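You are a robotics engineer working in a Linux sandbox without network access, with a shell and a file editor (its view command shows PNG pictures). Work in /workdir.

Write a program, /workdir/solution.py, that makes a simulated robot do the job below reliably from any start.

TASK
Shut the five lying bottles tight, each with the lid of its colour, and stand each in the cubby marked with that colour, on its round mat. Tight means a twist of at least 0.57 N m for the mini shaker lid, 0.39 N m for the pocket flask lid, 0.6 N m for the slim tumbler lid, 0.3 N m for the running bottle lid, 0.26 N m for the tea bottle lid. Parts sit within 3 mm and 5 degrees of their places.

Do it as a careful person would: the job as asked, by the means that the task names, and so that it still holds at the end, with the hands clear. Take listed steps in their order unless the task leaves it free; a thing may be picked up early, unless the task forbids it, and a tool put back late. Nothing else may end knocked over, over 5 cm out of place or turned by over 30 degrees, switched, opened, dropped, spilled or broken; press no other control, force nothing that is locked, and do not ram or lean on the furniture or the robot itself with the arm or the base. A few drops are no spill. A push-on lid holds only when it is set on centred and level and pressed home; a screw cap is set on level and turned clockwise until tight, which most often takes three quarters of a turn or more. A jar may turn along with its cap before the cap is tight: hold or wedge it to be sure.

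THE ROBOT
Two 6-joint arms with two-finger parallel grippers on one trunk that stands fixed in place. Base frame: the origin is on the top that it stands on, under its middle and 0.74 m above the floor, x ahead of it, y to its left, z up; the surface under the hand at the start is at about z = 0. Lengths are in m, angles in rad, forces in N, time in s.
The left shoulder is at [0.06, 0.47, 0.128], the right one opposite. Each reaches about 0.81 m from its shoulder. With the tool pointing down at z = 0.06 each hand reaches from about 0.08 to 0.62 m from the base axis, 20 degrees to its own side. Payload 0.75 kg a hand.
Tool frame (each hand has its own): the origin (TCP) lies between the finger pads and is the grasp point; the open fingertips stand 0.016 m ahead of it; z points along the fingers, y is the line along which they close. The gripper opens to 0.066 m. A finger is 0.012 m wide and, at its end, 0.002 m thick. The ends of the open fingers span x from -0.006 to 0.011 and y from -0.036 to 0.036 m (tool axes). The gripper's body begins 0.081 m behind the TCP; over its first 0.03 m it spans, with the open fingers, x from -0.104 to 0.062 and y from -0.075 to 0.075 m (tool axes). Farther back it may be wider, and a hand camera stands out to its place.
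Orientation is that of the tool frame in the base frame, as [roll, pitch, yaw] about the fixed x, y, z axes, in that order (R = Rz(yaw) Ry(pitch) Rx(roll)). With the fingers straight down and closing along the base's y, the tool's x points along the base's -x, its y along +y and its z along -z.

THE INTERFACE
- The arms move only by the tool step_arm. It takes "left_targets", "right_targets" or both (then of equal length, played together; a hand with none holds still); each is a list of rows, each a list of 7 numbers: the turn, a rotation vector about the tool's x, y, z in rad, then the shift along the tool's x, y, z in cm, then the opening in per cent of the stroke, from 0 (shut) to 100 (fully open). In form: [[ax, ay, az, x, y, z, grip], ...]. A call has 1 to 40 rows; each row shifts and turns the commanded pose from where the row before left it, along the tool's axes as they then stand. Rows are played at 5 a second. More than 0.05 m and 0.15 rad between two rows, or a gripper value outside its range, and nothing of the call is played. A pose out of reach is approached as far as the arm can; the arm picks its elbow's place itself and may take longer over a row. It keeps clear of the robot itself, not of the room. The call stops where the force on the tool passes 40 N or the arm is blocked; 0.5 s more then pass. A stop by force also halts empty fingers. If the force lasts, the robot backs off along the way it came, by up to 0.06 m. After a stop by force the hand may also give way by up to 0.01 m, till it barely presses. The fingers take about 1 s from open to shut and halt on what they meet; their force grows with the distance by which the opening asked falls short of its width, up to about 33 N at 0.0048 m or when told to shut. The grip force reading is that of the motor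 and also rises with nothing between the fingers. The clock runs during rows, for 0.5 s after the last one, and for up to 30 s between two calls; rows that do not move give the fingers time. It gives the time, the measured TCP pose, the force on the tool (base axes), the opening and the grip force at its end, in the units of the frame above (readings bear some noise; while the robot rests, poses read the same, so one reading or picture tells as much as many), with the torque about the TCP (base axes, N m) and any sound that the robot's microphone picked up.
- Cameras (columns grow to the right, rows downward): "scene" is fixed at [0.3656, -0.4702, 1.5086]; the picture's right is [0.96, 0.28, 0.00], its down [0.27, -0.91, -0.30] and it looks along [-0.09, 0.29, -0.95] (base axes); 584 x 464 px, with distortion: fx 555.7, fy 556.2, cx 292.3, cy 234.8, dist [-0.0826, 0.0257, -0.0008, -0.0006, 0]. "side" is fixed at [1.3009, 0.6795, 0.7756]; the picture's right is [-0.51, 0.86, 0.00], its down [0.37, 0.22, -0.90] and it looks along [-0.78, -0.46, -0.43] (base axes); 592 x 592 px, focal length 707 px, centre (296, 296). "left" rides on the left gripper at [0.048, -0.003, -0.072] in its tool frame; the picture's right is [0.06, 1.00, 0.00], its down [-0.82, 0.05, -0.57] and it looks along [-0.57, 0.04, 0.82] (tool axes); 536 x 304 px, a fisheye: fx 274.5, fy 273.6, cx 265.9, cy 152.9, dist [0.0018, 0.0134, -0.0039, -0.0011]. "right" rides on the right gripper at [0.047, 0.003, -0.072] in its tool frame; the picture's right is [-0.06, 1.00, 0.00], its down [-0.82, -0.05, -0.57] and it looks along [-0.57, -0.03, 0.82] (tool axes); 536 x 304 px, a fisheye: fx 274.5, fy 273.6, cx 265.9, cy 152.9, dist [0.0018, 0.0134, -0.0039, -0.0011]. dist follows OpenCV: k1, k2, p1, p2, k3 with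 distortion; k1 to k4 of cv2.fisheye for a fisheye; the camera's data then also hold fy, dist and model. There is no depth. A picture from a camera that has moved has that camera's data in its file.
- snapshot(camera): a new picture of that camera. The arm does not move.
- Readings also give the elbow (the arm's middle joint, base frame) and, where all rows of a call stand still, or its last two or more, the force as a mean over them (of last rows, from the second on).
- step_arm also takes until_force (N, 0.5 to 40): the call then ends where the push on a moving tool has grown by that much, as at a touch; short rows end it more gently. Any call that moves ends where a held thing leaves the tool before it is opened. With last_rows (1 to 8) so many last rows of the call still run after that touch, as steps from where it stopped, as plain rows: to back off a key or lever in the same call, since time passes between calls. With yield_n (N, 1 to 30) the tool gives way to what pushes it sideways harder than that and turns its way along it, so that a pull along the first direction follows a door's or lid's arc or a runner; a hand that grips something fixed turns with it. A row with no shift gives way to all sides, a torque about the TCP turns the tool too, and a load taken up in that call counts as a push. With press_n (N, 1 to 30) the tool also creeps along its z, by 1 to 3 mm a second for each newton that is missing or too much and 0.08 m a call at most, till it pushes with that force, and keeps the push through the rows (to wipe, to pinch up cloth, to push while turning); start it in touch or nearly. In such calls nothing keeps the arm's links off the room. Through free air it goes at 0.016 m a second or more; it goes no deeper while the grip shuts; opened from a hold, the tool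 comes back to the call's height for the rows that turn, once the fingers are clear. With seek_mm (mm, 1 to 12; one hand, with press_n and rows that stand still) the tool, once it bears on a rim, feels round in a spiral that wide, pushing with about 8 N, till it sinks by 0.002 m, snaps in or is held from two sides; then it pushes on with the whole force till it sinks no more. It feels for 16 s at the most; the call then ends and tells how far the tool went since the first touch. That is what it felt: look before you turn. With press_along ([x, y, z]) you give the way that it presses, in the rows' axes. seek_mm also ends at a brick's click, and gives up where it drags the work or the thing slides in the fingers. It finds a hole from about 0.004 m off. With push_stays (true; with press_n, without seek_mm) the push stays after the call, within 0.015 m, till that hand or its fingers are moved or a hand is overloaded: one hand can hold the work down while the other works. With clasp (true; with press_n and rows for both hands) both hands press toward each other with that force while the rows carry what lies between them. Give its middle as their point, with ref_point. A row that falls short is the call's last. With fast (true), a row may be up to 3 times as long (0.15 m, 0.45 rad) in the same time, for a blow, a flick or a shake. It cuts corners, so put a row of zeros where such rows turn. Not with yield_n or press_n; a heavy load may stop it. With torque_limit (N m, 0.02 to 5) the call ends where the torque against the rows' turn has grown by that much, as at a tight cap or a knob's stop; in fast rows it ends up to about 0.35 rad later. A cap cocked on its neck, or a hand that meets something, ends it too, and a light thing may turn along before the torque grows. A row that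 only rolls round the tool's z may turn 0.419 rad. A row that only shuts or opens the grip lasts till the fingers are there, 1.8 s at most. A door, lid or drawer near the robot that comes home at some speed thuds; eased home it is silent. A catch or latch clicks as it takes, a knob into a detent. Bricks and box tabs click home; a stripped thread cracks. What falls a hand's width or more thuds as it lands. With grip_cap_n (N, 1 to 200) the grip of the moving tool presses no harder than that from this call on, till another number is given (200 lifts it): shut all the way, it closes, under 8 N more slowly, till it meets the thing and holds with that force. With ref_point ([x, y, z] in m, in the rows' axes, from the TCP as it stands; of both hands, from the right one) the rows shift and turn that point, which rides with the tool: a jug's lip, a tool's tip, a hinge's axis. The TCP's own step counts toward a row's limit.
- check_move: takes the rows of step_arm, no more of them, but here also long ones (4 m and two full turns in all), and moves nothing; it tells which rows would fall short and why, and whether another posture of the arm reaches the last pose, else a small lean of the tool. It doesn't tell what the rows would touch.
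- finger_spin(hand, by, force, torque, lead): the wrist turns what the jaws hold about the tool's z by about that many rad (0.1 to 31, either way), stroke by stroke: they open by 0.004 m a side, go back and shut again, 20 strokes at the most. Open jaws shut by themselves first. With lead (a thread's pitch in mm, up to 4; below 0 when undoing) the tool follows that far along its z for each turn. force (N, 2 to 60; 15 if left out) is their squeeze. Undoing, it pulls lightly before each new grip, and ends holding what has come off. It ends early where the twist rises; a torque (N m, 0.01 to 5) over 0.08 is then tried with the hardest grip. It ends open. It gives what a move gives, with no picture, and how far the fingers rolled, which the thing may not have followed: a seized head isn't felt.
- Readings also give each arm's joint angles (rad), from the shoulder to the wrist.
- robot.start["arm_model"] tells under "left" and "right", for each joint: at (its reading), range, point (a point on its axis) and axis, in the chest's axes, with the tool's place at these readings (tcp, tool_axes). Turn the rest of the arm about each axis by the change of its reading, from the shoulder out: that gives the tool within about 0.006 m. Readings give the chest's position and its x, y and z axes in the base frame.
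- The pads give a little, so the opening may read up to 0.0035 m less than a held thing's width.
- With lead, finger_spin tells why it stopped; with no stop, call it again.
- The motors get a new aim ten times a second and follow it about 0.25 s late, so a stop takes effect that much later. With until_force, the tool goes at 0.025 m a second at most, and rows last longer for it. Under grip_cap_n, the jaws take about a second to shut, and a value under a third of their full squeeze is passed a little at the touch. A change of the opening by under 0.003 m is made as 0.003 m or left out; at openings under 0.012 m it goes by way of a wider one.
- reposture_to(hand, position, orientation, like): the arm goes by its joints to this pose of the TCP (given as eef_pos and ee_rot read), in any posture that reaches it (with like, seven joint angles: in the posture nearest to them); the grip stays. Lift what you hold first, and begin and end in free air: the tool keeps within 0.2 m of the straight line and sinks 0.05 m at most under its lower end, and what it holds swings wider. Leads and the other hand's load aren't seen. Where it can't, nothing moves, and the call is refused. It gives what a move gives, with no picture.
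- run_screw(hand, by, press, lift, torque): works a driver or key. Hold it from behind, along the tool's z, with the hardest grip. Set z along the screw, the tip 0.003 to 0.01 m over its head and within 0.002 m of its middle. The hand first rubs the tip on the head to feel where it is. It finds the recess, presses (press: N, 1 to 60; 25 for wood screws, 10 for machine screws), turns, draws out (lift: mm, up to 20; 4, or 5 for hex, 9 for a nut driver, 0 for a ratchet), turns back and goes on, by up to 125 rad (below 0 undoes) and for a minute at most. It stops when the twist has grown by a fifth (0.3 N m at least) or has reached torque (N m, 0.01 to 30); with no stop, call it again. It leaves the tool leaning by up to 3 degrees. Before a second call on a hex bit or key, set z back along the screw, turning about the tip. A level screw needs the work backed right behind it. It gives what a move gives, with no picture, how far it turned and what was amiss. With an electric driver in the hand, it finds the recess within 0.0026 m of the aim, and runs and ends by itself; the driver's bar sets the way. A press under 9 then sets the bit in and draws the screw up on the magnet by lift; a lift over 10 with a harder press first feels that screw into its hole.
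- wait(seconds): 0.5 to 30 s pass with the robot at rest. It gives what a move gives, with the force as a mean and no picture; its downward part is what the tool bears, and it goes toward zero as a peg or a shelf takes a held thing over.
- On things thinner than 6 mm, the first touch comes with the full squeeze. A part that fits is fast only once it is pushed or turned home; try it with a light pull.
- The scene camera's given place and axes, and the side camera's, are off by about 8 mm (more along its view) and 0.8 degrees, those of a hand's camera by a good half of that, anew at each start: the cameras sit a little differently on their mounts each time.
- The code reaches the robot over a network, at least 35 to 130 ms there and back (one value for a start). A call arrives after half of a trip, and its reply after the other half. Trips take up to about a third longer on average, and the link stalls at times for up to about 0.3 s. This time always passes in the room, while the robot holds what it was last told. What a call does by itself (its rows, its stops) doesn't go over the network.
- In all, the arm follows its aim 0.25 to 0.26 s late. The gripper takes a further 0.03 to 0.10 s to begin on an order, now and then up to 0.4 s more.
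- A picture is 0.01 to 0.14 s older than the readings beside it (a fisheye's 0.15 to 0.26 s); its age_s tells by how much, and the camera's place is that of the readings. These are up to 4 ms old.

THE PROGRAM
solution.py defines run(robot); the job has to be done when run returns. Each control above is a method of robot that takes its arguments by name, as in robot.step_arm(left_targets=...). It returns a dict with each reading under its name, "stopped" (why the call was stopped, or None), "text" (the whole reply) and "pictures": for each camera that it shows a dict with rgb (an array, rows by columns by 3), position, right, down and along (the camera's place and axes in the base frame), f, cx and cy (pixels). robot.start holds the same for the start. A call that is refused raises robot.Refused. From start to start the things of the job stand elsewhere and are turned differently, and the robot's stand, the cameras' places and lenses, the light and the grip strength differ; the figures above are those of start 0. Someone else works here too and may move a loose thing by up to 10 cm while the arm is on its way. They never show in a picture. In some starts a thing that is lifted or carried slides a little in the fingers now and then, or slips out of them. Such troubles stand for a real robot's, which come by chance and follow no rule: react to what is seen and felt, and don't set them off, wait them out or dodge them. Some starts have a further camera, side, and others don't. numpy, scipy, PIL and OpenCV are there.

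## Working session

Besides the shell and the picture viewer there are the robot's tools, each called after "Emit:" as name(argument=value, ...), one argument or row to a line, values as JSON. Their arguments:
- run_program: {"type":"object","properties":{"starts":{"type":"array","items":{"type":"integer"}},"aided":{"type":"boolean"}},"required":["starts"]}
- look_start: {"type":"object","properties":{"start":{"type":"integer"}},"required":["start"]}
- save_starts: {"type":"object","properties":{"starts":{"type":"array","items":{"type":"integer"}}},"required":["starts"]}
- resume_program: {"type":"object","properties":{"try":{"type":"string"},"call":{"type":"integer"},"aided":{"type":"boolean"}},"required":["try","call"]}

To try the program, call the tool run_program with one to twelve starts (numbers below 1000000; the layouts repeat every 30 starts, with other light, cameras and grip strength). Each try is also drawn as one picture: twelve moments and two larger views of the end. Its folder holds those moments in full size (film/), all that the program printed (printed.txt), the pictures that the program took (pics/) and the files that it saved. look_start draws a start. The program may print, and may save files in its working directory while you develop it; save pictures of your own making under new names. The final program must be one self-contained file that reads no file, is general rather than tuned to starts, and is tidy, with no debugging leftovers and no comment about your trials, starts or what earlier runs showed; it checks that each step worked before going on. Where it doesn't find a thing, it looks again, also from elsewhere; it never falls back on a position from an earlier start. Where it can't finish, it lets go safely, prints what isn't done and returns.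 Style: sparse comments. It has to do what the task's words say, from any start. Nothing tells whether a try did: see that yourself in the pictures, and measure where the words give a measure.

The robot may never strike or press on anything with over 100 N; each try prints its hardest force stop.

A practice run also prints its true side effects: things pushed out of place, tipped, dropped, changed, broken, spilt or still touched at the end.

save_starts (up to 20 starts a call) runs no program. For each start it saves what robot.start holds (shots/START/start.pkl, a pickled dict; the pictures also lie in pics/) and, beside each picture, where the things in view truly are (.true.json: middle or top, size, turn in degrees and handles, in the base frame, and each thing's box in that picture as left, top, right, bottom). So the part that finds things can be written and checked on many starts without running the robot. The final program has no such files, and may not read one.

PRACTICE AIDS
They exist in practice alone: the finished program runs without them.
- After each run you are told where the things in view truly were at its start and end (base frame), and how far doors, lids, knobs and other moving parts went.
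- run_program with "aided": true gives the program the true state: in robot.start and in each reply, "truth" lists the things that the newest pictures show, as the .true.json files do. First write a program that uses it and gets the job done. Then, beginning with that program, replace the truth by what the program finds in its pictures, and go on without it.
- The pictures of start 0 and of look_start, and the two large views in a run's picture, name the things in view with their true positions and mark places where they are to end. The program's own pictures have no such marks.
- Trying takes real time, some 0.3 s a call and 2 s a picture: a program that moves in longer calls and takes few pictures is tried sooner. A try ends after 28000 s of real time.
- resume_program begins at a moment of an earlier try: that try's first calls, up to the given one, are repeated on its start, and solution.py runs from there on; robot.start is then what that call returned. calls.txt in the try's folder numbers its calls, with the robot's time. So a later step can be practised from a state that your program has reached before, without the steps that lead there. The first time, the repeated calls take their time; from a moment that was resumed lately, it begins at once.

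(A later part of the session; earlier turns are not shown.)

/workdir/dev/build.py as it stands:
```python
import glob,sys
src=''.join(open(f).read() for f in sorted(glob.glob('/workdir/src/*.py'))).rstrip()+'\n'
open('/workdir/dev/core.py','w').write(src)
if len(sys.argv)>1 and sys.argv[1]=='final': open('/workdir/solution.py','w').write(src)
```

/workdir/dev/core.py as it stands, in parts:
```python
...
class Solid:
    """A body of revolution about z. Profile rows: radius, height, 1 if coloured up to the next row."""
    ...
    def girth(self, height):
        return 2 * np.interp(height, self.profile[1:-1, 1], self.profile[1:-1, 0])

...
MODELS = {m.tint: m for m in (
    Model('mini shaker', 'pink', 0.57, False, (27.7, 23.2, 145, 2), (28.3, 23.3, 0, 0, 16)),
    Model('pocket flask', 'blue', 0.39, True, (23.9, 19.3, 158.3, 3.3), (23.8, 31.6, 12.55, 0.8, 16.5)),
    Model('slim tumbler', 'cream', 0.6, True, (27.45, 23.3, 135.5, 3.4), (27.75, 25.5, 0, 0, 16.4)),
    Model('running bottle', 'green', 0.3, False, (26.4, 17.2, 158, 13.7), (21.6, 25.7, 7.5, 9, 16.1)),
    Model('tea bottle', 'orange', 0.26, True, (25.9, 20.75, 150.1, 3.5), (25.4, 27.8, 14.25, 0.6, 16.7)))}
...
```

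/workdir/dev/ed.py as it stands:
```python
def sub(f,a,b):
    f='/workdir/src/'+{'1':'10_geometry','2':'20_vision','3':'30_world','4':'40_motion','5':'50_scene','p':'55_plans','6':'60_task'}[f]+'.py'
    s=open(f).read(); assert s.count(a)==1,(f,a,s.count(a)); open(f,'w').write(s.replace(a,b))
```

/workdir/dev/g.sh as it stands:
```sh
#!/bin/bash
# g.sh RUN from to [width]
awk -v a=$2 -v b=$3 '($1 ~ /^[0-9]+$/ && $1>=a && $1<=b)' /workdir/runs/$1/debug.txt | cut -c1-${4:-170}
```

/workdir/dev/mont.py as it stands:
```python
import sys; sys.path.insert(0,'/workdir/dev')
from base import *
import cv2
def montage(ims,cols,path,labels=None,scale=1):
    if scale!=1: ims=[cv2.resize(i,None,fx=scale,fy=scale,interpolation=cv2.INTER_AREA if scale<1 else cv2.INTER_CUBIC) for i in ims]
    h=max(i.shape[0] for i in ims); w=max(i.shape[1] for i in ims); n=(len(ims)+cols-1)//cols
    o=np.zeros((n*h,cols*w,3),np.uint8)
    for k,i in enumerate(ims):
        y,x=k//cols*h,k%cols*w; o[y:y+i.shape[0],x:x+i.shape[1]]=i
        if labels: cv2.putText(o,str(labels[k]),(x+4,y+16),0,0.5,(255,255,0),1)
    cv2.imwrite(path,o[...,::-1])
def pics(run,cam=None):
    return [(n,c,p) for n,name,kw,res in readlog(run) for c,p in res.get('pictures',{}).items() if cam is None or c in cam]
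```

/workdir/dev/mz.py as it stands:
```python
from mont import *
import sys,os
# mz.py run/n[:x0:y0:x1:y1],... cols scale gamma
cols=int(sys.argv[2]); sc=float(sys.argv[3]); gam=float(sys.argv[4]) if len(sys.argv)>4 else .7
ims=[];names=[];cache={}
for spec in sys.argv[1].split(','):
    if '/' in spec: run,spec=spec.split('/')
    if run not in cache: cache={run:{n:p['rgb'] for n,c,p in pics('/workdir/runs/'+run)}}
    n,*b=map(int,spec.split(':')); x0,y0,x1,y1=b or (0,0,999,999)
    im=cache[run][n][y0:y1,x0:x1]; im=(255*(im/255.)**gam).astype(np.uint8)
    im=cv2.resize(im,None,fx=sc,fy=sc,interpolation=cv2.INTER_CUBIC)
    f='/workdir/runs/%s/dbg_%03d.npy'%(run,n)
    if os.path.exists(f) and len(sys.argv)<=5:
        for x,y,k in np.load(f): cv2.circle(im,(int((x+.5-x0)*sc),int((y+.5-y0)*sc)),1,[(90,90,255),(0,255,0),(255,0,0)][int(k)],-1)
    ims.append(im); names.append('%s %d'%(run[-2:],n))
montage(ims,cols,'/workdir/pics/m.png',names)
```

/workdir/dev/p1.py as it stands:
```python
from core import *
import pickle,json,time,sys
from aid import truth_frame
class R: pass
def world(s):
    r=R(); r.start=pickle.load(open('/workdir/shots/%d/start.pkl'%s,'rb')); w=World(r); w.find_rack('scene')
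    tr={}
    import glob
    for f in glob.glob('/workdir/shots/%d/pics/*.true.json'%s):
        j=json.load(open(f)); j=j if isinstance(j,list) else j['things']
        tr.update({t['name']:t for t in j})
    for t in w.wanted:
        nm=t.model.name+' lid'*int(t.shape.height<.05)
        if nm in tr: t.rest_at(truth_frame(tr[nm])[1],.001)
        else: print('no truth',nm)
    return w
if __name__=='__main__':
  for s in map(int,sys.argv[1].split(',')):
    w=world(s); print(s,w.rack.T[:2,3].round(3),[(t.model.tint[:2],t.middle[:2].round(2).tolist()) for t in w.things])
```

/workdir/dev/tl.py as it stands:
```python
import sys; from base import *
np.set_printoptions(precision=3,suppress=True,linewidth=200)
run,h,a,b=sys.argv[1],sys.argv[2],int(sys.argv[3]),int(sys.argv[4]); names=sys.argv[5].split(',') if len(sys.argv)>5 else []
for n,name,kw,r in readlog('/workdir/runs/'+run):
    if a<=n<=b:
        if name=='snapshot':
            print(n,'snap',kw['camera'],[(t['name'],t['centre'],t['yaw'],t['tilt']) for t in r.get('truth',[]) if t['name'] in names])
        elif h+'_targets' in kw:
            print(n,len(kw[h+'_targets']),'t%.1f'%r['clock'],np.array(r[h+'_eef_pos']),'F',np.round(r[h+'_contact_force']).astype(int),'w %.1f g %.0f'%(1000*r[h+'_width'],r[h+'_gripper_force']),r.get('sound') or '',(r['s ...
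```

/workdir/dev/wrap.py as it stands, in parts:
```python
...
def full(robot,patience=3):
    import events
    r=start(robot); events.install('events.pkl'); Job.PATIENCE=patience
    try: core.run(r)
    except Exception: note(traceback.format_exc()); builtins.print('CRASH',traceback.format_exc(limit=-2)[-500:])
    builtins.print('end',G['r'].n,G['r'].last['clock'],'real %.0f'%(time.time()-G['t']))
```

```bash
cd /workdir/dev; python3 - <<'E'
from ed import sub
sub('2',"""        rim = [(neck, length, bare), (neck - 0.0006, length, 1), (neck - 0.0032, length, bare)]
        self.bottle = Solid(tint, body + rim + [(0, length, bare)])
""","""        self.bottle = Solid(tint, body + [(neck, length, 1), (neck - self.WALL, length, bare), (0, length, bare)])
""")
sub('2',"    NECK, FOOT, BEVEL = 0.0206, 0.0078, 0.001","    NECK, FOOT, BEVEL, WALL = 0.0206, 0.0078, 0.001, 0.0027")
E
python3 build.py; export OMP_NUM_THREADS=1; python3 - <<'E'
import core,numpy as np
for m in core.MODELS.values(): print(m.tint,m.bottle.painted,m.bottle.girth(m.bottle.height-.055),m.bottle.girth(m.bottle.height-.001))
E
(python3 sim.py 0,1,2,3,4,5,6,7,8,9,10,11,12,13,14 > /tmp/s1.txt 2>&1 &); timeout 570 python3 sim.py 15,16,17,18,19,20,21,22,23,24,25,26,27,28,29 > /tmp/s2.txt 2>&1; cat /tmp/s1.txt /tmp/s2.txt | cut -c1-260
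```

```text
pink [0.    0.145] 0.0554 0.0464
blue [0.0078 0.1344] 0.047799999999999995 0.0386
cream [0.0078 0.1115] 0.0549 0.0466
green [0.    0.158] 0.0528 0.0344
orange [0.0078 0.126 ] 0.0518 0.0415
0 [0.2135, 0.05] OK calls 344 t 735 cpu 37 shut P>, shelve P<, shut O>, shelve O<, shut B<, shelve B>, shut C>, shelve C<, move Gl>, shut G<, shelve G>
1 [0.2135, 0] OK calls 344 t 725 cpu 44 shut P>, shelve P<, shut O>, shelve O<, shut B<, shelve B>, shut C>, shelve C<, move Gl>, shut G<, shelve G>
2 [0.2135, 0] OK calls 353 t 737 cpu 48 shut B<, shelve B>, shut C>, shelve C<, shut O>, shelve O<, move Pl<, shut P>, shelve P<, move Gl>, shut G<, shelve G>
3 [0.2135, 0] OK calls 330 t 680 cpu 33 shut G<, shelve G>, shut B<, shelve B>, shut O>, shelve O<, shut C>, shelve C<, shut P>, shelve P<
4 [0.2135, 0.05] OK calls 352 t 729 cpu 39 shut B<, shelve B>, shut O>, shelve O<, shut C>, shelve C<, move Pl<, shut P>, shelve P<, move Gl<, shut G<, shelve G>
5 [0.2135, 0] OK calls 331 t 684 cpu 33 shut B<, shelve B>, shut P>, shelve P<, shut O>, shelve O<, shut C>, shelve C<, shut G<, shelve G>
6 [0.1635, 0] OK calls 343 t 723 cpu 38 shut O>, shelve O<, shut B<, shelve B>, shut C>, shelve C<, shut P>, shelve P<, move Gl>, shut G<, shelve G>
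7 [0.1635, 0] OK calls 344 t 722 cpu 39 shut B<, shelve B>, shut G<, shelve G>, shut C>, shelve C<, shut O>, shelve O>, move Pl<, shut P>, shelve P<
8 [0.2135, 0] OK calls 355 t 743 cpu 41 shut O>, shelve O<, shut B<, shelve B>, shut C>, shelve C<, move Pl<, shut P>, shelve P<, move Gl>, shut G<, shelve G>
9 [0.2135, 0.05] OK calls 366 t 768 cpu 42 shut O>, shelve O<, move Gl>, shut C>, shelve C<, shut G<, shelve G>, move Bl>, shut B<, shelve B>, move Pl<, shut P>, shelve P<
10 [0.2135, 0] OK calls 330 t 678 cpu 33 shut B<, shelve B>, shut G<, shelve G>, shut P>, shelve P<, shut O>, shelve O<, shut C>, shelve C<
11 [0.2135, 0.05] OK calls 345 t 732 cpu 41 shut O>, shelve O<, shut B<, shelve B>, shut P>, shelve P<, shut C>, shelve C<, move Gl>, shut G<, shelve G>
12 [0.2135, 0] OK calls 341 t 708 cpu 47 shut B<, shelve B>, shut P>, shelve P<, shut O>, shelve O<, shut C>, shelve C<, move Gl>, shut G<, shelve G>
13 [0.2135, 0] OK calls 340 t 696 cpu 43 shut G<, shelve G>, shut B<, shelve B>, shut O>, shelve O<, shut C>, shelve C<, move Pl<, shut P>, shelve P<
15 [0.1635, 0] OK calls 344 t 731 cpu 43 shut B<, shelve B>, shut P>, shelve P<, shut O>, shelve O>, shut C>, shelve C<, move Gl>, shut G<, shelve G>
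16 [0.2135, 0] OK calls 342 t 705 cpu 39 shut B<, shelve B>, shut P>, shelve P<, shut O>, shelve O<, shut C>, shelve C<, move Gl>, shut G<, shelve G>
17 [0.2135, 0.05] OK calls 344 t 718 cpu 38 shut B<, shelve B>, shut P>, shelve P<, shut O>, shelve O<, shut C>, shelve C<, move Gl>, shut G<, shelve G>
18 [0.2135, 0] OK calls 352 t 731 cpu 42 shut B<, shelve B>, shut O>, shelve O<, shut C>, shelve C<, move Gl>, shut G<, shelve G>, move Pl<, shut P>, shelve P<
19 [0.2135, 0] OK calls 353 t 735 cpu 45 shut B<, shelve B>, shut O>, shelve O<, shut C>, shelve C<, move Pl<, shut P>, shelve P<, move Gl>, shut G<, shelve G>
20 [0.1635, 0] OK calls 345 t 736 cpu 38 shut B<, shelve B>, shut C>, shelve C<, shut O>, shelve O>, shut P>, shelve P<, move Gl>, shut G<, shelve G>
21 [0.2135, 0.05] OK calls 354 t 746 cpu 37 shut P>, shelve P<, shut O>, shelve O<, shut C>, shelve C<, move Bl>, shut B<, shelve B>, move Gl<, shut G<, shelve G>
22 [0.1635, 0] OK calls 330 t 691 cpu 36 shut G<, shelve G>, shut O>, shelve O>, shut B<, shelve B>, shut C>, shelve C<, shut P>, shelve P<
23 [0.2135, 0] OK calls 343 t 721 cpu 37 shut O>, shelve O<, shut B<, shelve B>, shut C>, shelve C<, shut G<, shelve G>, move Pl<, shut P>, shelve P<
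24 [0.2135, 0] OK calls 354 t 734 cpu 41 shut B<, shelve B>, shut O>, shelve O<, shut C>, shelve C<, move Pl<, shut P>, shelve P<, move Gl>, shut G<, shelve G>
25 [0.2135, 0] OK calls 343 t 725 cpu 41 shut P>, shelve P<, shut C>, shelve C<, shut O>, shelve O<, shut B<, shelve B>, move Gl>, shut G<, shelve G>
26 [0.2135, 0.05] OK calls 353 t 734 cpu 43 shut O>, shelve O<, shut B<, shelve B>, shut C>, shelve C<, move Pl<, shut P>, shelve P<, move Gl>, shut G<, shelve G>
27 [0.2135, 0.05] OK calls 354 t 734 cpu 45 shut B<, shelve B>, shut O>, shelve O<, shut C>, shelve C<, move Gl>, shut G<, shelve G>, move Pl<, shut P>, shelve P<
28 [0.2135, 0] OK calls 341 t 706 cpu 43 shut O>, shelve O<, shut C>, shelve C<, shut B<, shelve B>, shut G<, shelve G>, move Pl<, shut P>, shelve P<
```

```bash
cd /workdir; cat > solution.py <<'E'
import sys; sys.path.insert(0,'/workdir/dev')
from wrap import *
def run(robot): full(robot,3)
E
cat dev/events.py; df -h /workdir | tail -1
```

```text
"""records what changes the belief, so that it can be replayed with other vision code"""
import core,pickle,sys
from core import *
EV=[]; ST={}
def key(t): return (t.model.tint,t.shape is t.model.lid)
def flags(w):
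    f={k:(b.shape is b.model.shut,b.shelved) for k,b in w.bottles.items()}
    if f!=ST.get('f'): ST['f']=f; put('flags',f)
def put(*e):
    EV.append(e)
    if 'file' in ST: pickle.dump(e,ST['file']); ST['file'].flush()
def hook(cls,name,rec):
    f=getattr(cls,name)
    def g(s,*a,**k):
        w=getattr(s,'world',s); flags(w); e=rec(s,*a,**k); out=f(s,*a,**k); put(e[0],w.robot.n,*e[1:]); return out
    g.__name__=name; setattr(cls,name,g)
def install(path):
    ST['file']=open(path,'wb')
    hook(Arm,'call',lambda s,control,passed=(),**k:('call',s.side,list(passed)))
    hook(World,'snapshot',lambda s,name:('snap',name))
    hook(World,'study',lambda s,name:('study',name))
    hook(World,'find_rack',lambda s,name:('find_rack',name))
    hook(Job,'attach',lambda s,arm,t,grip,toward:('attach',arm.side,key(t),grip,toward))
    hook(Job,'release',lambda s,arm,width=OPEN,sigma=.003:('release',arm.side,sigma))
    hook(World,'centre',lambda s,frame,t,h,axes:('centre',key(frame) if isinstance(frame,Thing) else frame.parent.side,key(t),h,axes))
    un=Thing.unsettle
    def unsettle(t,by=.008):
        if sys._getframe(1).f_code.co_name in('seat','set_on'): put('unsettle',0,key(t),by)
        un(t,by)
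    Thing.unsettle=unsettle
if __name__=='__main__':
    import sys
    from base import readlog
    run='/workdir/runs/'+sys.argv[1]; L=readlog(run)
    class End(BaseException): pass
    class Fake:
        class Refused(Exception): pass
        n=0; start=L[0][3]
        def __getattr__(s,name):
            def f(**kw):
                s.n+=1
                if s.n>=len(L): raise End('end')
                if L[s.n][1]!=name or set(L[s.n][2])!=set(kw): raise End('diverged')
                return L[s.n][3]
            return f
    core.print=lambda *a:None; Job.SETBACKS=4; install(run+'/events.pkl'); r=Fake()
    try: core.run(r)
    except (End,Trouble) as e: print(e)
    print(run,r.n,len(L))
/dev/vda        252G   12G   71G  14% /
```

Emit:
run_program(
  starts=[1015,1017,1019,2021,3015,4014,5023,6017,7010,8006,9028,10022],
  aided=true,
)

```text
start 1015: the program ran to its end; ended at 1162 s after 660 calls; force stops 0; side effects: none; picture: runs/028_start1015/film.png
truly, at the start (base frame, m): mini shaker middle [0.375, -0.424, 0.028], turned 95.0 degrees; pocket flask middle [0.426, 0.295, 0.024], turned 86.0 degrees; slim tumbler middle [0.397, -0.22, 0.027], turned 94.0 degrees; running bottle middle [0.301, 0.42, 0.027], turned 106.0 degrees; tea bottle middle [0.404, -0.296, 0.026], turned 91.0 degrees; mini shaker lid middle [0.368, 0.033, 0.015], turned 98.0 degrees; pocket flask lid middle [0.389, -0.111, 0.016], turned 88.0 degrees; slim tumbler lid middle [0.367, 0.111, 0.014], turned 91.0 degrees; running bottle lid middle [0.456, 0.0, 0.018], turned 103.0 degrees; tea bottle lid middle [0.438, 0.223, 0.014], turned 92.0 degrees
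truly, at the end (base frame, m): mini shaker middle [0.213, 0.128, 0.085], turned 150.0 degrees; pocket flask middle [0.215, -0.256, 0.091], turned 24.0 degrees; slim tumbler middle [0.214, 0.255, 0.08], turned 103.0 degrees; running bottle middle [0.214, -0.128, 0.091], turned 37.0 degrees; tea bottle middle [0.213, -0.001, 0.087], turned -91.0 degrees; mini shaker lid middle [0.213, 0.128, 0.156], turned -145.0 degrees; pocket flask lid middle [0.215, -0.256, 0.17], turned -47.0 degrees; slim tumbler lid middle [0.214, 0.255, 0.145], turned -145.0 degrees; running bottle lid middle [0.214, -0.128, 0.172], turned 87.0 degrees; tea bottle lid middle [0.213, -0.001, 0.16], turned -81.0 degrees
end 660 1161.9 real 2164

start 1017: the program ran to its end; ended at 1127 s after 642 calls; force stops 0; side effects: none; picture: runs/028_start1017/film.png
truly, at the start (base frame, m): mini shaker middle [0.372, -0.413, 0.028], turned 101.0 degrees; pocket flask middle [0.361, 0.336, 0.024], turned 88.0 degrees; slim tumbler middle [0.445, -0.148, 0.027], turned 98.0 degrees; running bottle middle [0.337, 0.442, 0.027], turned 97.0 degrees; tea bottle middle [0.426, -0.265, 0.026], turned 88.0 degrees; mini shaker lid middle [0.316, 0.041, 0.015], turned 104.0 degrees; pocket flask lid middle [0.338, -0.071, 0.016], turned 90.0 degrees; slim tumbler lid middle [0.392, 0.18, 0.014], turned 95.0 degrees; running bottle lid middle [0.428, 0.003, 0.018], turned 94.0 degrees; tea bottle lid middle [0.482, 0.253, 0.014], turned 89.0 degrees
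truly, at the end (base frame, m): mini shaker middle [0.214, 0.179, 0.085], turned 124.0 degrees; pocket flask middle [0.214, -0.206, 0.091], turned 74.0 degrees; slim tumbler middle [0.215, 0.306, 0.08], turned 84.0 degrees; running bottle middle [0.214, -0.078, 0.091], turned 47.0 degrees; tea bottle middle [0.213, 0.05, 0.087], turned 107.0 degrees; mini shaker lid middle [0.214, 0.179, 0.156], turned 164.0 degrees; pocket flask lid middle [0.214, -0.206, 0.17], turned -15.0 degrees; slim tumbler lid middle [0.215, 0.306, 0.145], turned -158.0 degrees; running bottle lid middle [0.214, -0.078, 0.172], turned 124.0 degrees; tea bottle lid middle [0.213, 0.05, 0.16], turned -149.0 degrees
end 642 1126.8 real 2112

start 1019: the program ran to its end; ended at 1345 s after 751 calls; force stops 1, the hardest at 40 N; side effects: bottle sport on the floor; bottle sport/cap on the floor; picture: runs/028_start1019/film.png
truly, at the start (base frame, m): mini shaker middle [0.301, -0.484, 0.028], turned 92.0 degrees; pocket flask middle [0.431, 0.304, 0.024], turned 84.0 degrees; slim tumbler middle [0.352, -0.183, 0.027], turned 94.0 degrees; running bottle middle [0.326, 0.455, 0.027], turned 104.0 degrees; tea bottle middle [0.381, -0.325, 0.026], turned 85.0 degrees; mini shaker lid middle [0.323, -0.027, 0.015], turned 95.0 degrees; pocket flask lid middle [0.377, -0.101, 0.016], turned 86.0 degrees; slim tumbler lid middle [0.323, 0.148, 0.014], turned 91.0 degrees; running bottle lid middle [0.472, 0.031, 0.018], turned 101.0 degrees; tea bottle lid middle [0.465, 0.189, 0.014], turned 86.0 degrees
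truly, at the end (base frame, m): mini shaker middle [0.213, 0.129, 0.085], turned 142.0 degrees; pocket flask middle [0.214, -0.257, 0.091], turned 44.0 degrees; slim tumbler middle [0.215, 0.256, 0.08], turned 120.0 degrees; running bottle middle [0.615, -1.356, -0.713], turned 152.0 degrees; tea bottle middle [0.212, 0.0, 0.087], turned -90.0 degrees; mini shaker lid middle [0.213, 0.129, 0.156], turned -174.0 degrees; pocket flask lid middle [0.214, -0.257, 0.17], turned 44.0 degrees; slim tumbler lid middle [0.215, 0.256, 0.145], turned -174.0 degrees; tea bottle lid middle [0.212, 0.0, 0.16], turned -45.0 degrees
684 Setback: the way to the green cubby is not free
691 Setback: the right arm was stopped: stopped in row 6 (right hand): the force on the tool passed its limit at 40 N (the readings are from after the stop); the c
701 Setback: the running bottle is not where it should be
723 Setback: the running bottle is not where it should be
747 Setback: the running bottle is not where it should be
751 Not done: the running bottle is not on its mat.
end 751 1345.4 real 2414

start 2021: the program ran to its end; ended at 1235 s after 716 calls; force stops 1, the hardest at 40 N; side effects: none; picture: runs/028_start2021/film.png
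truly, at the start (base frame, m): mini shaker middle [0.266, -0.346, 0.028], turned 82.0 degrees; pocket flask middle [0.412, 0.339, 0.024], turned 92.0 degrees; slim tumbler middle [0.438, -0.147, 0.027], turned 88.0 degrees; running bottle middle [0.349, 0.464, 0.027], turned 93.0 degrees; tea bottle middle [0.368, -0.252, 0.026], turned 85.0 degrees; mini shaker lid middle [0.366, 0.1, 0.015], turned 85.0 degrees; pocket flask lid middle [0.417, -0.069, 0.016], turned 94.0 degrees; slim tumbler lid middle [0.442, 0.185, 0.014], turned 85.0 degrees; running bottle lid middle [0.409, 0.02, 0.018], turned 90.0 degrees; tea bottle lid middle [0.456, 0.261, 0.014], turned 86.0 degrees
truly, at the end (base frame, m): mini shaker middle [0.214, 0.18, 0.085], turned 125.0 degrees; pocket flask middle [0.213, -0.207, 0.091], turned 83.0 degrees; slim tumbler middle [0.214, 0.306, 0.08], turned 129.0 degrees; running bottle middle [0.212, -0.077, 0.091], turned 43.0 degrees; tea bottle middle [0.215, 0.05, 0.087], turned 146.0 degrees; mini shaker lid middle [0.214, 0.18, 0.156], turned -139.0 degrees; pocket flask lid middle [0.213, -0.207, 0.17], turned 65.0 degrees; slim tumbler lid middle [0.214, 0.306, 0.145], turned -138.0 degrees; running bottle lid middle [0.212, -0.077, 0.172], turned -116.0 degrees; tea bottle lid middle [0.215, 0.05, 0.16], turned 170.0 degrees
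140 Setback: the right arm was stopped: stopped in row 3 (right hand): the force on the tool passed its limit at 40 N (the readings are from after the stop); the c
end 716 1235.4 real 2280

start 3015: the program ran to its end; ended at 1292 s after 736 calls; force stops 0; side effects: none; picture: runs/028_start3015/film.png
truly, at the start (base frame, m): mini shaker middle [0.37, -0.394, 0.028], turned 91.0 degrees; pocket flask middle [0.332, 0.304, 0.024], turned 87.0 degrees; slim tumbler middle [0.299, -0.219, 0.027], turned 94.0 degrees; running bottle middle [0.379, 0.426, 0.027], turned 90.0 degrees; tea bottle middle [0.383, -0.321, 0.026], turned 91.0 degrees; mini shaker lid middle [0.394, 0.063, 0.015], turned 94.0 degrees; pocket flask lid middle [0.3, -0.103, 0.016], turned 89.0 degrees; slim tumbler lid middle [0.268, 0.111, 0.014], turned 91.0 degrees; running bottle lid middle [0.418, -0.021, 0.018], turned 87.0 degrees; tea bottle lid middle [0.41, 0.199, 0.014], turned 92.0 degrees
truly, at the end (base frame, m): mini shaker middle [0.165, 0.128, 0.085], turned 167.0 degrees; pocket flask middle [0.162, -0.257, 0.091], turned 23.0 degrees; slim tumbler middle [0.166, 0.256, 0.08], turned 119.0 degrees; running bottle middle [0.163, -0.127, 0.091], turned 57.0 degrees; tea bottle middle [0.162, 0.0, 0.087], turned -109.0 degrees; mini shaker lid middle [0.165, 0.128, 0.156], turned -163.0 degrees; pocket flask lid middle [0.162, -0.257, 0.17], turned -62.0 degrees; slim tumbler lid middle [0.166, 0.256, 0.145], turned -140.0 degrees; running bottle lid middle [0.163, -0.127, 0.172], turned 61.0 degrees; tea bottle lid middle [0.162, 0.0, 0.16], turned -175.0 degrees
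350 Setback: the mini shaker is not where it should be
end 736 1292.1 real 2360

start 4014: the program ran to its end; ended at 1528 s after 862 calls; force stops 1, the hardest at 43 N; side effects: none; picture: runs/028_start4014/film.png
truly, at the start (base frame, m): mini shaker middle [0.33, -0.45, 0.028], turned 88.0 degrees; pocket flask middle [0.384, 0.282, 0.024], turned 92.0 degrees; slim tumbler middle [0.42, -0.201, 0.027], turned 87.0 degrees; running bottle middle [0.353, 0.436, 0.027], turned 101.0 degrees; tea bottle middle [0.387, -0.313, 0.026], turned 93.0 degrees; mini shaker lid middle [0.38, 0.005, 0.015], turned 91.0 degrees; pocket flask lid middle [0.385, -0.126, 0.016], turned 94.0 degrees; slim tumbler lid middle [0.435, 0.131, 0.014], turned 84.0 degrees; running bottle lid middle [0.477, 0.006, 0.018], turned 98.0 degrees; tea bottle lid middle [0.402, 0.208, 0.014], turned 94.0 degrees
truly, at the end (base frame, m): mini shaker middle [0.213, 0.127, 0.085], turned -163.0 degrees; pocket flask middle [0.213, -0.256, 0.091], turned 23.0 degrees; slim tumbler middle [0.215, 0.255, 0.08], turned 103.0 degrees; running bottle middle [0.213, -0.128, 0.091], turned 61.0 degrees; tea bottle middle [0.214, 0.0, 0.087], turned 121.0 degrees; mini shaker lid middle [0.213, 0.127, 0.156], turned -142.0 degrees; pocket flask lid middle [0.213, -0.256, 0.17], turned 29.0 degrees; slim tumbler lid middle [0.215, 0.255, 0.145], turned -142.0 degrees; running bottle lid middle [0.213, -0.128, 0.172], turned 24.0 degrees; tea bottle lid middle [0.214, 0.0, 0.16], turned 127.0 degrees
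441 Setback: the right arm cannot go straight there
667 Setback: the right arm cannot go straight there
673 Setback: the left arm was stopped: stopped in row 6 (left hand): the force on the tool passed its limit at 43 N (the readings are from after the stop); the com
end 862 1527.6 real 2735

start 5023: the program ran to its end; ended at 1153 s after 663 calls; force stops 1, the hardest at 40 N; side effects: none; picture: runs/028_start5023/film.png
truly, at the start (base frame, m): mini shaker middle [0.426, -0.436, 0.028], turned 88.0 degrees; pocket flask middle [0.412, 0.283, 0.024], turned 86.0 degrees; slim tumbler middle [0.412, -0.197, 0.027], turned 94.0 degrees; running bottle middle [0.299, 0.386, 0.027], turned 96.0 degrees; tea bottle middle [0.433, -0.334, 0.026], turned 91.0 degrees; mini shaker lid middle [0.477, 0.018, 0.015], turned 91.0 degrees; pocket flask lid middle [0.375, -0.123, 0.016], turned 88.0 degrees; slim tumbler lid middle [0.382, 0.133, 0.014], turned 91.0 degrees; running bottle lid middle [0.382, -0.054, 0.018], turned 93.0 degrees; tea bottle lid middle [0.468, 0.186, 0.014], turned 92.0 degrees
truly, at the end (base frame, m): mini shaker middle [0.214, 0.128, 0.085], turned 142.0 degrees; pocket flask middle [0.213, -0.256, 0.091], turned 10.0 degrees; slim tumbler middle [0.215, 0.256, 0.08], turned 133.0 degrees; running bottle middle [0.213, -0.127, 0.091], turned 20.0 degrees; tea bottle middle [0.212, 0.0, 0.087], turned 144.0 degrees; mini shaker lid middle [0.214, 0.128, 0.156], turned 33.0 degrees; pocket flask lid middle [0.213, -0.256, 0.17], turned 29.0 degrees; slim tumbler lid middle [0.215, 0.256, 0.145], turned -123.0 degrees; running bottle lid middle [0.213, -0.127, 0.172], turned -132.0 degrees; tea bottle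 lid middle [0.212, 0.0, 0.16], turned -118.0 degrees
386 Setback: the left arm was stopped: stopped in row 4 (left hand): the force on the tool passed its limit at 40 N (the readings are from after the stop); the com
end 663 1153.3 real 2108

start 6017: the program ran to its end; ended at 1336 s after 794 calls; force stops 0; side effects: none; picture: runs/028_start6017/film.png
truly, at the start (base frame, m): mini shaker middle [0.337, -0.421, 0.028], turned 90.0 degrees; pocket flask middle [0.37, 0.366, 0.024], turned 89.0 degrees; slim tumbler middle [0.442, -0.151, 0.027], turned 88.0 degrees; running bottle middle [0.328, 0.454, 0.027], turned 104.0 degrees; tea bottle middle [0.426, -0.249, 0.026], turned 100.0 degrees; mini shaker lid middle [0.368, 0.035, 0.015], turned 93.0 degrees; pocket flask lid middle [0.352, -0.042, 0.016], turned 91.0 degrees; slim tumbler lid middle [0.447, 0.181, 0.014], turned 85.0 degrees; running bottle lid middle [0.472, 0.03, 0.018], turned 101.0 degrees; tea bottle lid middle [0.373, 0.269, 0.014], turned 101.0 degrees
truly, at the end (base frame, m): mini shaker middle [0.213, 0.177, 0.085], turned 123.0 degrees; pocket flask middle [0.212, -0.206, 0.091], turned 20.0 degrees; slim tumbler middle [0.214, 0.306, 0.08], turned 110.0 degrees; running bottle middle [0.214, -0.08, 0.091], turned 31.0 degrees; tea bottle middle [0.213, 0.051, 0.087], turned 130.0 degrees; mini shaker lid middle [0.213, 0.177, 0.156], turned -166.0 degrees; pocket flask lid middle [0.212, -0.206, 0.17], turned -60.0 degrees; slim tumbler lid middle [0.214, 0.306, 0.145], turned -159.0 degrees; running bottle lid middle [0.214, -0.08, 0.172], turned 34.0 degrees; tea bottle lid middle [0.213, 0.051, 0.16], turned 137.0 degrees
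end 794 1335.7 real 2411

start 7010: the program ran to its end; ended at 1171 s after 705 calls; force stops 0; side effects: none; picture: runs/028_start7010/film.png
truly, at the start (base frame, m): mini shaker middle [0.363, -0.456, 0.028], turned 100.0 degrees; pocket flask middle [0.366, 0.296, 0.024], turned 86.0 degrees; slim tumbler middle [0.322, -0.203, 0.027], turned 82.0 degrees; running bottle middle [0.318, 0.458, 0.027], turned 101.0 degrees; tea bottle middle [0.313, -0.305, 0.026], turned 95.0 degrees; mini shaker lid middle [0.32, -0.001, 0.015], turned 103.0 degrees; pocket flask lid middle [0.325, -0.11, 0.016], turned 88.0 degrees; slim tumbler lid middle [0.365, 0.127, 0.014], turned 79.0 degrees; running bottle lid middle [0.436, 0.026, 0.018], turned 98.0 degrees; tea bottle lid middle [0.308, 0.215, 0.014], turned 96.0 degrees
truly, at the end (base frame, m): mini shaker middle [0.164, 0.128, 0.085], turned 112.0 degrees; pocket flask middle [0.163, -0.255, 0.091], turned 45.0 degrees; slim tumbler middle [0.163, 0.255, 0.08], turned 133.0 degrees; running bottle middle [0.163, -0.127, 0.091], turned 39.0 degrees; tea bottle middle [0.163, -0.001, 0.087], turned 91.0 degrees; mini shaker lid middle [0.164, 0.128, 0.156], turned -127.0 degrees; pocket flask lid middle [0.163, -0.255, 0.17], turned 47.0 degrees; slim tumbler lid middle [0.163, 0.255, 0.145], turned -148.0 degrees; running bottle lid middle [0.163, -0.127, 0.172], turned 50.0 degrees; tea bottle lid middle [0.163, -0.001, 0.16], turned -144.0 degrees
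end 705 1171.0 real 2200

start 8006: the program ran to its end; ended at 1219 s after 733 calls; force stops 0; side effects: none; picture: runs/028_start8006/film.png
truly, at the start (base frame, m): mini shaker middle [0.329, -0.452, 0.028], turned 88.0 degrees; pocket flask middle [0.385, 0.339, 0.024], turned 88.0 degrees; slim tumbler middle [0.443, -0.16, 0.027], turned 93.0 degrees; running bottle middle [0.366, 0.52, 0.027], turned 91.0 degrees; tea bottle middle [0.409, -0.276, 0.026], turned 89.0 degrees; mini shaker lid middle [0.378, 0.003, 0.015], turned 91.0 degrees; pocket flask lid middle [0.36, -0.068, 0.016], turned 90.0 degrees; slim tumbler lid middle [0.422, 0.172, 0.014], turned 90.0 degrees; running bottle lid middle [0.41, 0.074, 0.018], turned 88.0 degrees; tea bottle lid middle [0.463, 0.242, 0.014], turned 90.0 degrees
truly, at the end (base frame, m): mini shaker middle [0.214, 0.179, 0.085], turned 131.0 degrees; pocket flask middle [0.214, -0.207, 0.091], turned 85.0 degrees; slim tumbler middle [0.213, 0.306, 0.08], turned 110.0 degrees; running bottle middle [0.212, -0.079, 0.091], turned 35.0 degrees; tea bottle middle [0.213, 0.05, 0.087], turned 153.0 degrees; mini shaker lid middle [0.214, 0.179, 0.156], turned -136.0 degrees; pocket flask lid middle [0.214, -0.207, 0.17], turned -120.0 degrees; slim tumbler lid middle [0.213, 0.306, 0.145], turned 134.0 degrees; running bottle lid middle [0.212, -0.079, 0.172], turned -62.0 degrees; tea bottle lid middle [0.213, 0.05, 0.16], turned -169.0 degrees
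end 733 1219.3 real 2299

start 9028: the program ran to its end; ended at 1407 s after 823 calls; force stops 0; side effects: none; picture: runs/028_start9028/film.png
truly, at the start (base frame, m): mini shaker middle [0.324, -0.412, 0.028], turned 81.0 degrees; pocket flask middle [0.365, 0.295, 0.024], turned 86.0 degrees; slim tumbler middle [0.408, -0.207, 0.027], turned 84.0 degrees; running bottle middle [0.355, 0.4, 0.027], turned 95.0 degrees; tea bottle middle [0.426, -0.31, 0.026], turned 91.0 degrees; mini shaker lid middle [0.431, 0.032, 0.015], turned 84.0 degrees; pocket flask lid middle [0.326, -0.111, 0.016], turned 88.0 degrees; slim tumbler lid middle [0.438, 0.124, 0.014], turned 81.0 degrees; running bottle lid middle [0.431, -0.042, 0.018], turned 92.0 degrees; tea bottle lid middle [0.46, 0.21, 0.014], turned 92.0 degrees
truly, at the end (base frame, m): mini shaker middle [0.215, 0.128, 0.085], turned 134.0 degrees; pocket flask middle [0.212, -0.257, 0.091], turned 3.0 degrees; slim tumbler middle [0.214, 0.256, 0.08], turned 129.0 degrees; running bottle middle [0.215, -0.127, 0.091], turned 31.0 degrees; tea bottle middle [0.211, 0.0, 0.087], turned -107.0 degrees; mini shaker lid middle [0.215, 0.128, 0.156], turned 63.0 degrees; pocket flask lid middle [0.212, -0.257, 0.17], turned -67.0 degrees; slim tumbler lid middle [0.214, 0.256, 0.145], turned 160.0 degrees; running bottle lid middle [0.215, -0.127, 0.172], turned -37.0 degrees; tea bottle lid middle [0.211, 0.0, 0.16], turned -83.0 degrees
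223 Setback: the right arm cannot go straight there
end 823 1407.4 real 2568

start 10022: the program ran to its end; ended at 1335 s after 768 calls; force stops 1, the hardest at 44 N; side effects: none; picture: runs/028_start10022/film.png
truly, at the start (base frame, m): mini shaker middle [0.336, -0.409, 0.028], turned 77.0 degrees; pocket flask middle [0.43, 0.31, 0.024], turned 84.0 degrees; slim tumbler middle [0.353, -0.227, 0.027], turned 84.0 degrees; running bottle middle [0.379, 0.4, 0.027], turned 95.0 degrees; tea bottle middle [0.371, -0.306, 0.026], turned 88.0 degrees; mini shaker lid middle [0.469, 0.029, 0.015], turned 80.0 degrees; pocket flask lid middle [0.375, -0.095, 0.016], turned 86.0 degrees; slim tumbler lid middle [0.38, 0.104, 0.014], turned 81.0 degrees; running bottle lid middle [0.451, -0.042, 0.018], turned 92.0 degrees; tea bottle lid middle [0.429, 0.211, 0.014], turned 89.0 degrees
truly, at the end (base frame, m): mini shaker middle [0.214, 0.128, 0.085], turned 146.0 degrees; pocket flask middle [0.213, -0.255, 0.091], turned 52.0 degrees; slim tumbler middle [0.214, 0.256, 0.08], turned 153.0 degrees; running bottle middle [0.212, -0.128, 0.091], turned 25.0 degrees; tea bottle middle [0.213, -0.001, 0.087], turned 158.0 degrees; mini shaker lid middle [0.214, 0.128, 0.156], turned -43.0 degrees; pocket flask lid middle [0.213, -0.255, 0.17], turned -79.0 degrees; slim tumbler lid middle [0.214, 0.256, 0.145], turned -171.0 degrees; running bottle lid middle [0.212, -0.128, 0.172], turned 17.0 degrees; tea bottle lid middle [0.213, -0.001, 0.16], turned -124.0 degrees
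120 Setback: the right arm was stopped: stopped in row 4 (right hand): the force on the tool passed its limit at 44 N (the readings are from after the stop); the c
157 Setback: no clear way for the right arm
end 768 1334.6 real 2400
```

```bash
cd /workdir; sh dev/g.sh 028_start1019 664 705 190; cd dev; python3 tl.py 028_start1019 right 668 702 "running bottle"
```

```text
664   roll 0.05 of 0.07 {}  tw 0.68 hw 50.2 turned 9.2 
666   glide r [-1.  -1.9  2.4  0.2 -0.1 -0.3] q3 0.62
666 > release left
668   glide l [ 0.1  0.4 -4.   0.3  0.1  0.3] q3 1.66
669 look left d1.0 grS:82/3(-2,-2,0) 
669 > next_step
670 look scene d0.0  
670 STEP shelve grS r 1182.7 
671 > pick right grS
673 look right d0.4 rack:37/0 grS:96/6(-1,-1,0) 
674   glide r [ 1.2 -2.5 -1.3 -0.1 -0.  -0.3] q3 1.50
675 look right d0.5 rack:36/0 grS:91/7(-2,-0,0) 
676   glide r [ 0.  -0.2 -1.2 -0.1 -0.2 -0.3] q3 1.50
677   glide r [ 0.7  0.7 -0.9 -0.   0.2  0.2] q3 1.49
678 look right d0.6 rack:44/0 grS:100/0(-1,-1,0) 
678 > close_on right grS
679   glide r [ 0.2  1.9 -1.4 -0.1  0.2 -0. ] q3 1.49
680   glide r [-1.   0.8 -0.2  0.1 -0.2  0.2] q3 1.49
681   glide r [ 0.  -0.4  0.   0.1 -0.1  0. ] q3 1.49
683   glide r [ 0.1 -0.3 -2.6 -0.4  0.1 -0.1] q3 1.47
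684 look right d0.1 rack:24/0 grS*:114/1(-19,21,13|15d) 
684 > carry_in right
684 Setback: the way to the green cubby is not free
684 Traceback (most recent call last):
684 > let_go
684 > free_hand left
685   glide l [-1.7 -0.1 -4.6 -0.4  0.6 -0. ] q3 1.72
685 > free_hand right
687   glide r [-0.9 -1.1 -1.8 -0.2 -0.1  0. ] q3 1.46
687 > put_aside right
687 > stand right
689 look right d0.0 grS*:113/0(4,-10,6|15d) 
690   glide r [-3.7 -0.9  6.5 -0.1  0.9  0.1] q3 2.02
691   event None stopped in row 6 (right hand): the force on the tool passed its limit at 40 N (the readings are from after the stop); the commanded pose is now the measured one
691 Setback: the right arm was stopped: stopped in row 6 (right hand): the force on the tool passed its limit at 40 N (the readings are from after the stop); the commanded pose is now the me
691 Traceback (most recent call last):
691 > free_hand right
693   glide r [-0.2  0.3 -0.6  0.1 -0.1 -0. ] q3 2.01
693 > put_aside right
693 > stand right
695 look right d0.0 grS*:70/0(12,-8,3|19d) 
696   glide r [-1.7 -1.2  4.8 -0.2 -0.   0.1] q3 2.20
697   glide r [-1.1 -4.6 10.8 -2.1  0.3  0.1] q3 2.21
697 > release right
699   glide r [-1.   0.2 -5.1 -0.3  0.4 -0. ] q3 2.06
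700 look right d0.0 grS:0/25(-200,163,83|166d) 
701 look right d0.0 grS:0/24(-91,477,585|147d) 
701 Setback: the running bottle is not where it should be
701 Traceback (most recent call last):
701 > free_hand right
702 > survey
703 look scene d0.0  MISS grS
704 look side d0.0  MISS grS
669 snap left [('running bottle', [0.346, -0.017, 0.079], -20.0, 0)]
670 snap scene [('running bottle', [0.346, -0.017, 0.079], -20.0, 0)]
672 39 t1199.4 [ 0.364 -0.064  0.153] F [2 1 3] w 65.8 g 0  
673 snap right [('running bottle', [0.346, -0.017, 0.079], -20.0, 0)]
674 4 t1201.2 [ 0.362 -0.057  0.15 ] F [-3 -3  3] w 65.8 g 0  
675 snap right [('running bottle', [0.346, -0.017, 0.079], -20.0, 0)]
676 3 t1202.7 [ 0.359 -0.052  0.149] F [-2 -2  1] w 65.8 g 0  
677 9 t1205.1 [ 0.337 -0.015  0.136] F [-8 -8  1] w 65.8 g 0  
678 snap right [('running bottle', [0.346, -0.017, 0.079], -20.0, 0)]
679 3 t1206.6 [ 0.338 -0.014  0.136] F [ 7  5 -3] w 65.8 g 0  
680 3 t1207.9 [ 0.336 -0.015  0.137] F [ 9  8 -4] w 65.8 g 0  
681 3 t1209.1 [ 0.337 -0.017  0.137] F [ 6  5 -2] w 65.8 g 0  
682 2 t1211.1 [ 0.338 -0.017  0.137] F [-2  0  0] w 42.6 g 33  
683 5 t1213.2 [ 0.338 -0.017  0.159] F [ 4  1 -5] w 42.3 g 33  
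684 snap right [('running bottle', [0.345, -0.019, 0.082], -17.0, 1)]
686 2 t1216.5 [ 0.339 -0.017  0.16 ] F [ 6  5 -1] w 42.3 g 33  
687 4 t1217.9 [ 0.338 -0.018  0.168] F [ 2  1 -6] w 42.3 g 33  
688 35 t1227.2 [ 0.263 -0.547  0.182] F [ 8  2 -1] w 42.3 g 33  
689 snap right [('running bottle', [0.276, -0.533, 0.092], 73.0, 15)]
690 4 t1228.8 [ 0.26  -0.549  0.173] F [ 1  1 17] w 42.3 g 34  
691 6 t1230.7 [ 0.259 -0.551  0.172] F [0 1 1] w 42.3 g 33  stopped in row 6 (right hand): the force on the tool passed 
692 2 t1231.8 [ 0.259 -0.551  0.172] F [ 1  0 -2] w 42.3 g 33  
693 4 t1233.2 [ 0.259 -0.551  0.181] F [-1  1 -5] w 42.0 g 33  
694 9 t1237.0 [ 0.27  -0.548  0.189] F [ 8  2 -1] w 42.0 g 33  
695 snap right [('running bottle', [0.274, -0.526, 0.098], 103.0, 19)]
696 5 t1238.8 [ 0.268 -0.549  0.173] F [ 0 -1 14] w 42.3 g 33  
697 5 t1240.5 [ 0.269 -0.553  0.172] F [-6 -3 33] w 42.3 g 33  
698 2 t1241.9 [ 0.272 -0.547  0.158] F [2 0 4] w 66.1 g 0  
699 7 t1244.0 [ 0.291 -0.51   0.181] F [-6 -3 -2] w 66.1 g 0  
700 snap right [('running bottle', [0.446, -0.728, -0.16], -40.0, 166)]
701 snap right [('running bottle', [0.392, -1.025, -0.651], 94.0, 147)]
702 20 t1249.5 [ 0.277 -0.553  0.296] F [ 0  1 -5] w 66.1 g 0  
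```

```bash
cd /workdir/dev; python3 mz.py 028_start1019/678,684,689,695 2 1.4
```

```text
(no output)
```

View /workdir/pics/m.png

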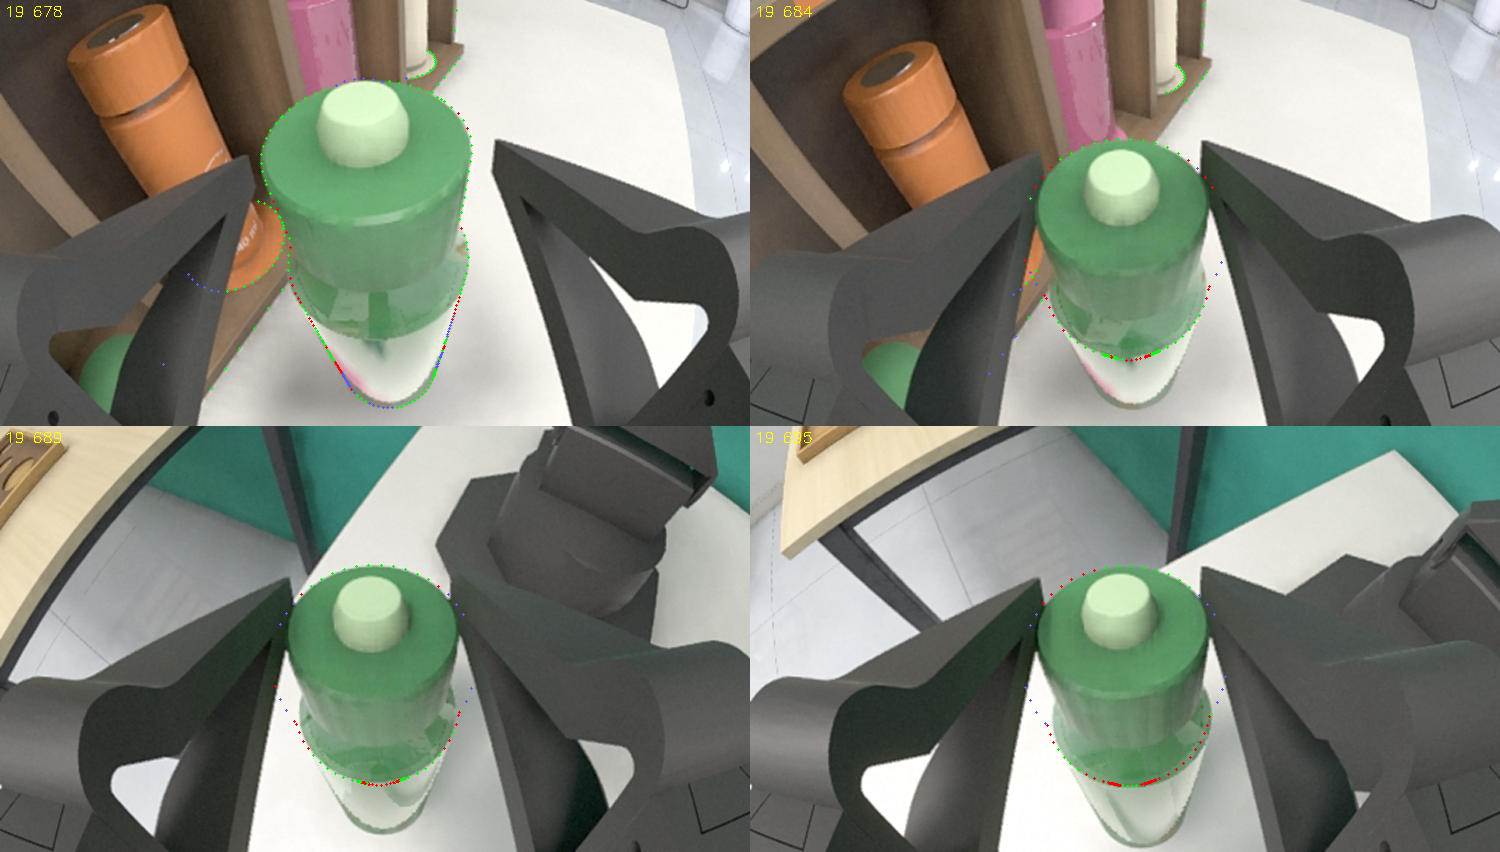

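```bash
cd /workdir; sh dev/g.sh 028_start2021 124 146 170 | grep -v Traceback; echo; sh dev/g.sh 028_start3015 338 354 170| grep -v Traceback; echo; sh dev/g.sh 028_start5023 376 390 170| grep -v Traceback
```

```text
124 look right d0.7 rack:77/1 blS:166/2(-10,1,0) gr:31/0(-11,3,-1) crL:29/1(-10,3,0) grL:29/0(-11,2,-0) orL:37/0(-10,3,0) 
125   glide r [-0.2 -2.1 -2.4 -0.3  0.5 -0.5] q3 2.15
126 look right d0.8 rack:59/0 blS:169/2(-10,1,0) gr:34/0(-11,3,-1) piL:8/0(-11,0,0) crL:29/3(-11,2,0) grL:35/0(-11,2,-0) orL:39/0(-10,3,0) 
127   glide r [ 0.6 -0.  -0.8  0.  -0.1 -0.1] q3 2.13
128   glide r [ 1.4 -0.1  0.7 -0.2 -0.4 -0.1] q3 2.02
129 look right d1.3 rack:32/0 blS:175/4(-11,1,0) gr:49/0(-11,4,-1) crL:11/0(-11,2,0) grL:34/3(-11,1,-0) orL:41/0(-10,2,0) 
129 > close_on right blS
130   glide r [ 0.8  0.3  0.5 -0.1 -0.1 -0.2] q3 2.02
131   glide r [ 0.1  0.6 -0.1  0.1 -0.1 -0. ] q3 2.02
133   glide r [-1.  -0.  -6.4 -0.4  0.6  0.2] q3 2.01
134 look right d0.5 rack:12/0 blS*:170/1(-12,-0,0) gr:50/0(-11,4,-1) grL:21/0(-11,1,-0) orL:33/0(-11,2,0) 
134 > carry_in right
136 look right d0.4 rack:38/1 blS*:158/4(-8,2,1) gr:45/0(-10,4,-1) or:15/0(-9,1,-0) crL:11/0(-11,2,0) orL:27/2(-10,1,0) 
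137   glide r [ 4.8  2.9  1.5  0.9 -0.8 -1.2] q3 2.04
138   glide r [ 4.7  3.   1.6  0.9 -0.7 -1.1] q3 2.04
139   glide r [ 4.8  2.9  1.7  0.8 -0.7 -1.2] q3 2.04
140   event None stopped in row 3 (right hand): the force on the tool passed its limit at 40 N (the readings are from after the stop); the commanded pose is now the measu
140 Setback: the right arm was stopped: stopped in row 3 (right hand): the force on the tool passed its limit at 40 N (the readings are from after the stop); the commande
140 > let_go
140 > free_hand left
141   glide l [ 0.5  0.1 -3.8 -0.1  0.5  0.2] q3 1.71
141 > free_hand right
143   glide r [-0.7  0.2 -1.4 -0.3 -0.1  0.3] q3 1.94
143 > put_aside right
143 > stand right
145 look right d0.0 blS*:161/0(-9,5,1|2d) 
146   glide r [1.2 0.4 0.  0.4 0.4 0.4] q3 1.93

338   glide l [-0.4 -0.5  1.3 -0.1  0.1  0.1] q3 1.21
340   glide l [ 0.8 -0.3 -0.1  0.2 -0.2  0.3] q3 1.21
343   roll 0.16 of 0.30 {'torque_limit': 0.6839999999999999} STOP tw 0.03 hw 51.8 turned 9.0 
344   roll 0.04 of 0.07 {}  tw 1.01 hw 51.8 turned 9.0 
346   glide l [-0.2  0.3  1.2 -0.3 -0.2 -0.2] q3 1.11
346 > release right
348   glide r [-1.3  0.5 -4.5 -0.1  0.3  0.3] q3 1.68
349 look right d0.2 piS:10/33(2,-5,-1) gr:27/7(5,-6,-1) orL:19/2(2,-6,0) 
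350 look right d0.1 piS:7/39(2,-5,-1) gr:36/4(5,-6,-1) orL:18/2(2,-6,0) 
350 Setback: the mini shaker is not where it should be
350 > let_go
350 > free_hand left
350 > free_hand right
352 > survey
353 look scene d1.7 gr:44/0(5,-6,-1) or:43/0(-6,-6,-0) grL:27/0(-2,-6,0) orL:55/0(1,-7,0) piS:39/0(-0,-6,-1) 

378 look left d0.8 rack:39/0 orS:89/5(-1,-2,0) 
378   off orS  [-1.7 -0.5]
378   off orS  [-1.7 -0.5]
379   glide l [ 1.9  0.5  0.5 -0.2 -0.2  0.1] q3 0.87
380   glide l [-0.2 -0.   0.1 -0.  -0.2 -0. ] q3 0.87
382 look left d0.2 rack:39/0 orS:108/2(-1,-2,0) 
384 look left d0.7 rack:33/0 orS:110/2(-1,-2,0) 
384 > close_on left orS
385   glide l [ 6.3 -0.1  0.5 -0.   0.2  1.4] q3 0.86
386   event None stopped in row 4 (left hand): the force on the tool passed its limit at 40 N (the readings are from after the stop); the commanded pose is now the measur
386 Setback: the left arm was stopped: stopped in row 4 (left hand): the force on the tool passed its limit at 40 N (the readings are from after the stop); the commanded 
386 > let_go
386 > free_hand right
387   glide r [-0.2  0.6 -2.7  0.1  0.5  0.4] q3 1.71
387 > free_hand left
388   glide l [-1.2  0.8  4.  -0.7 -0.4 -0.7] q3 0.75
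390 > survey
```

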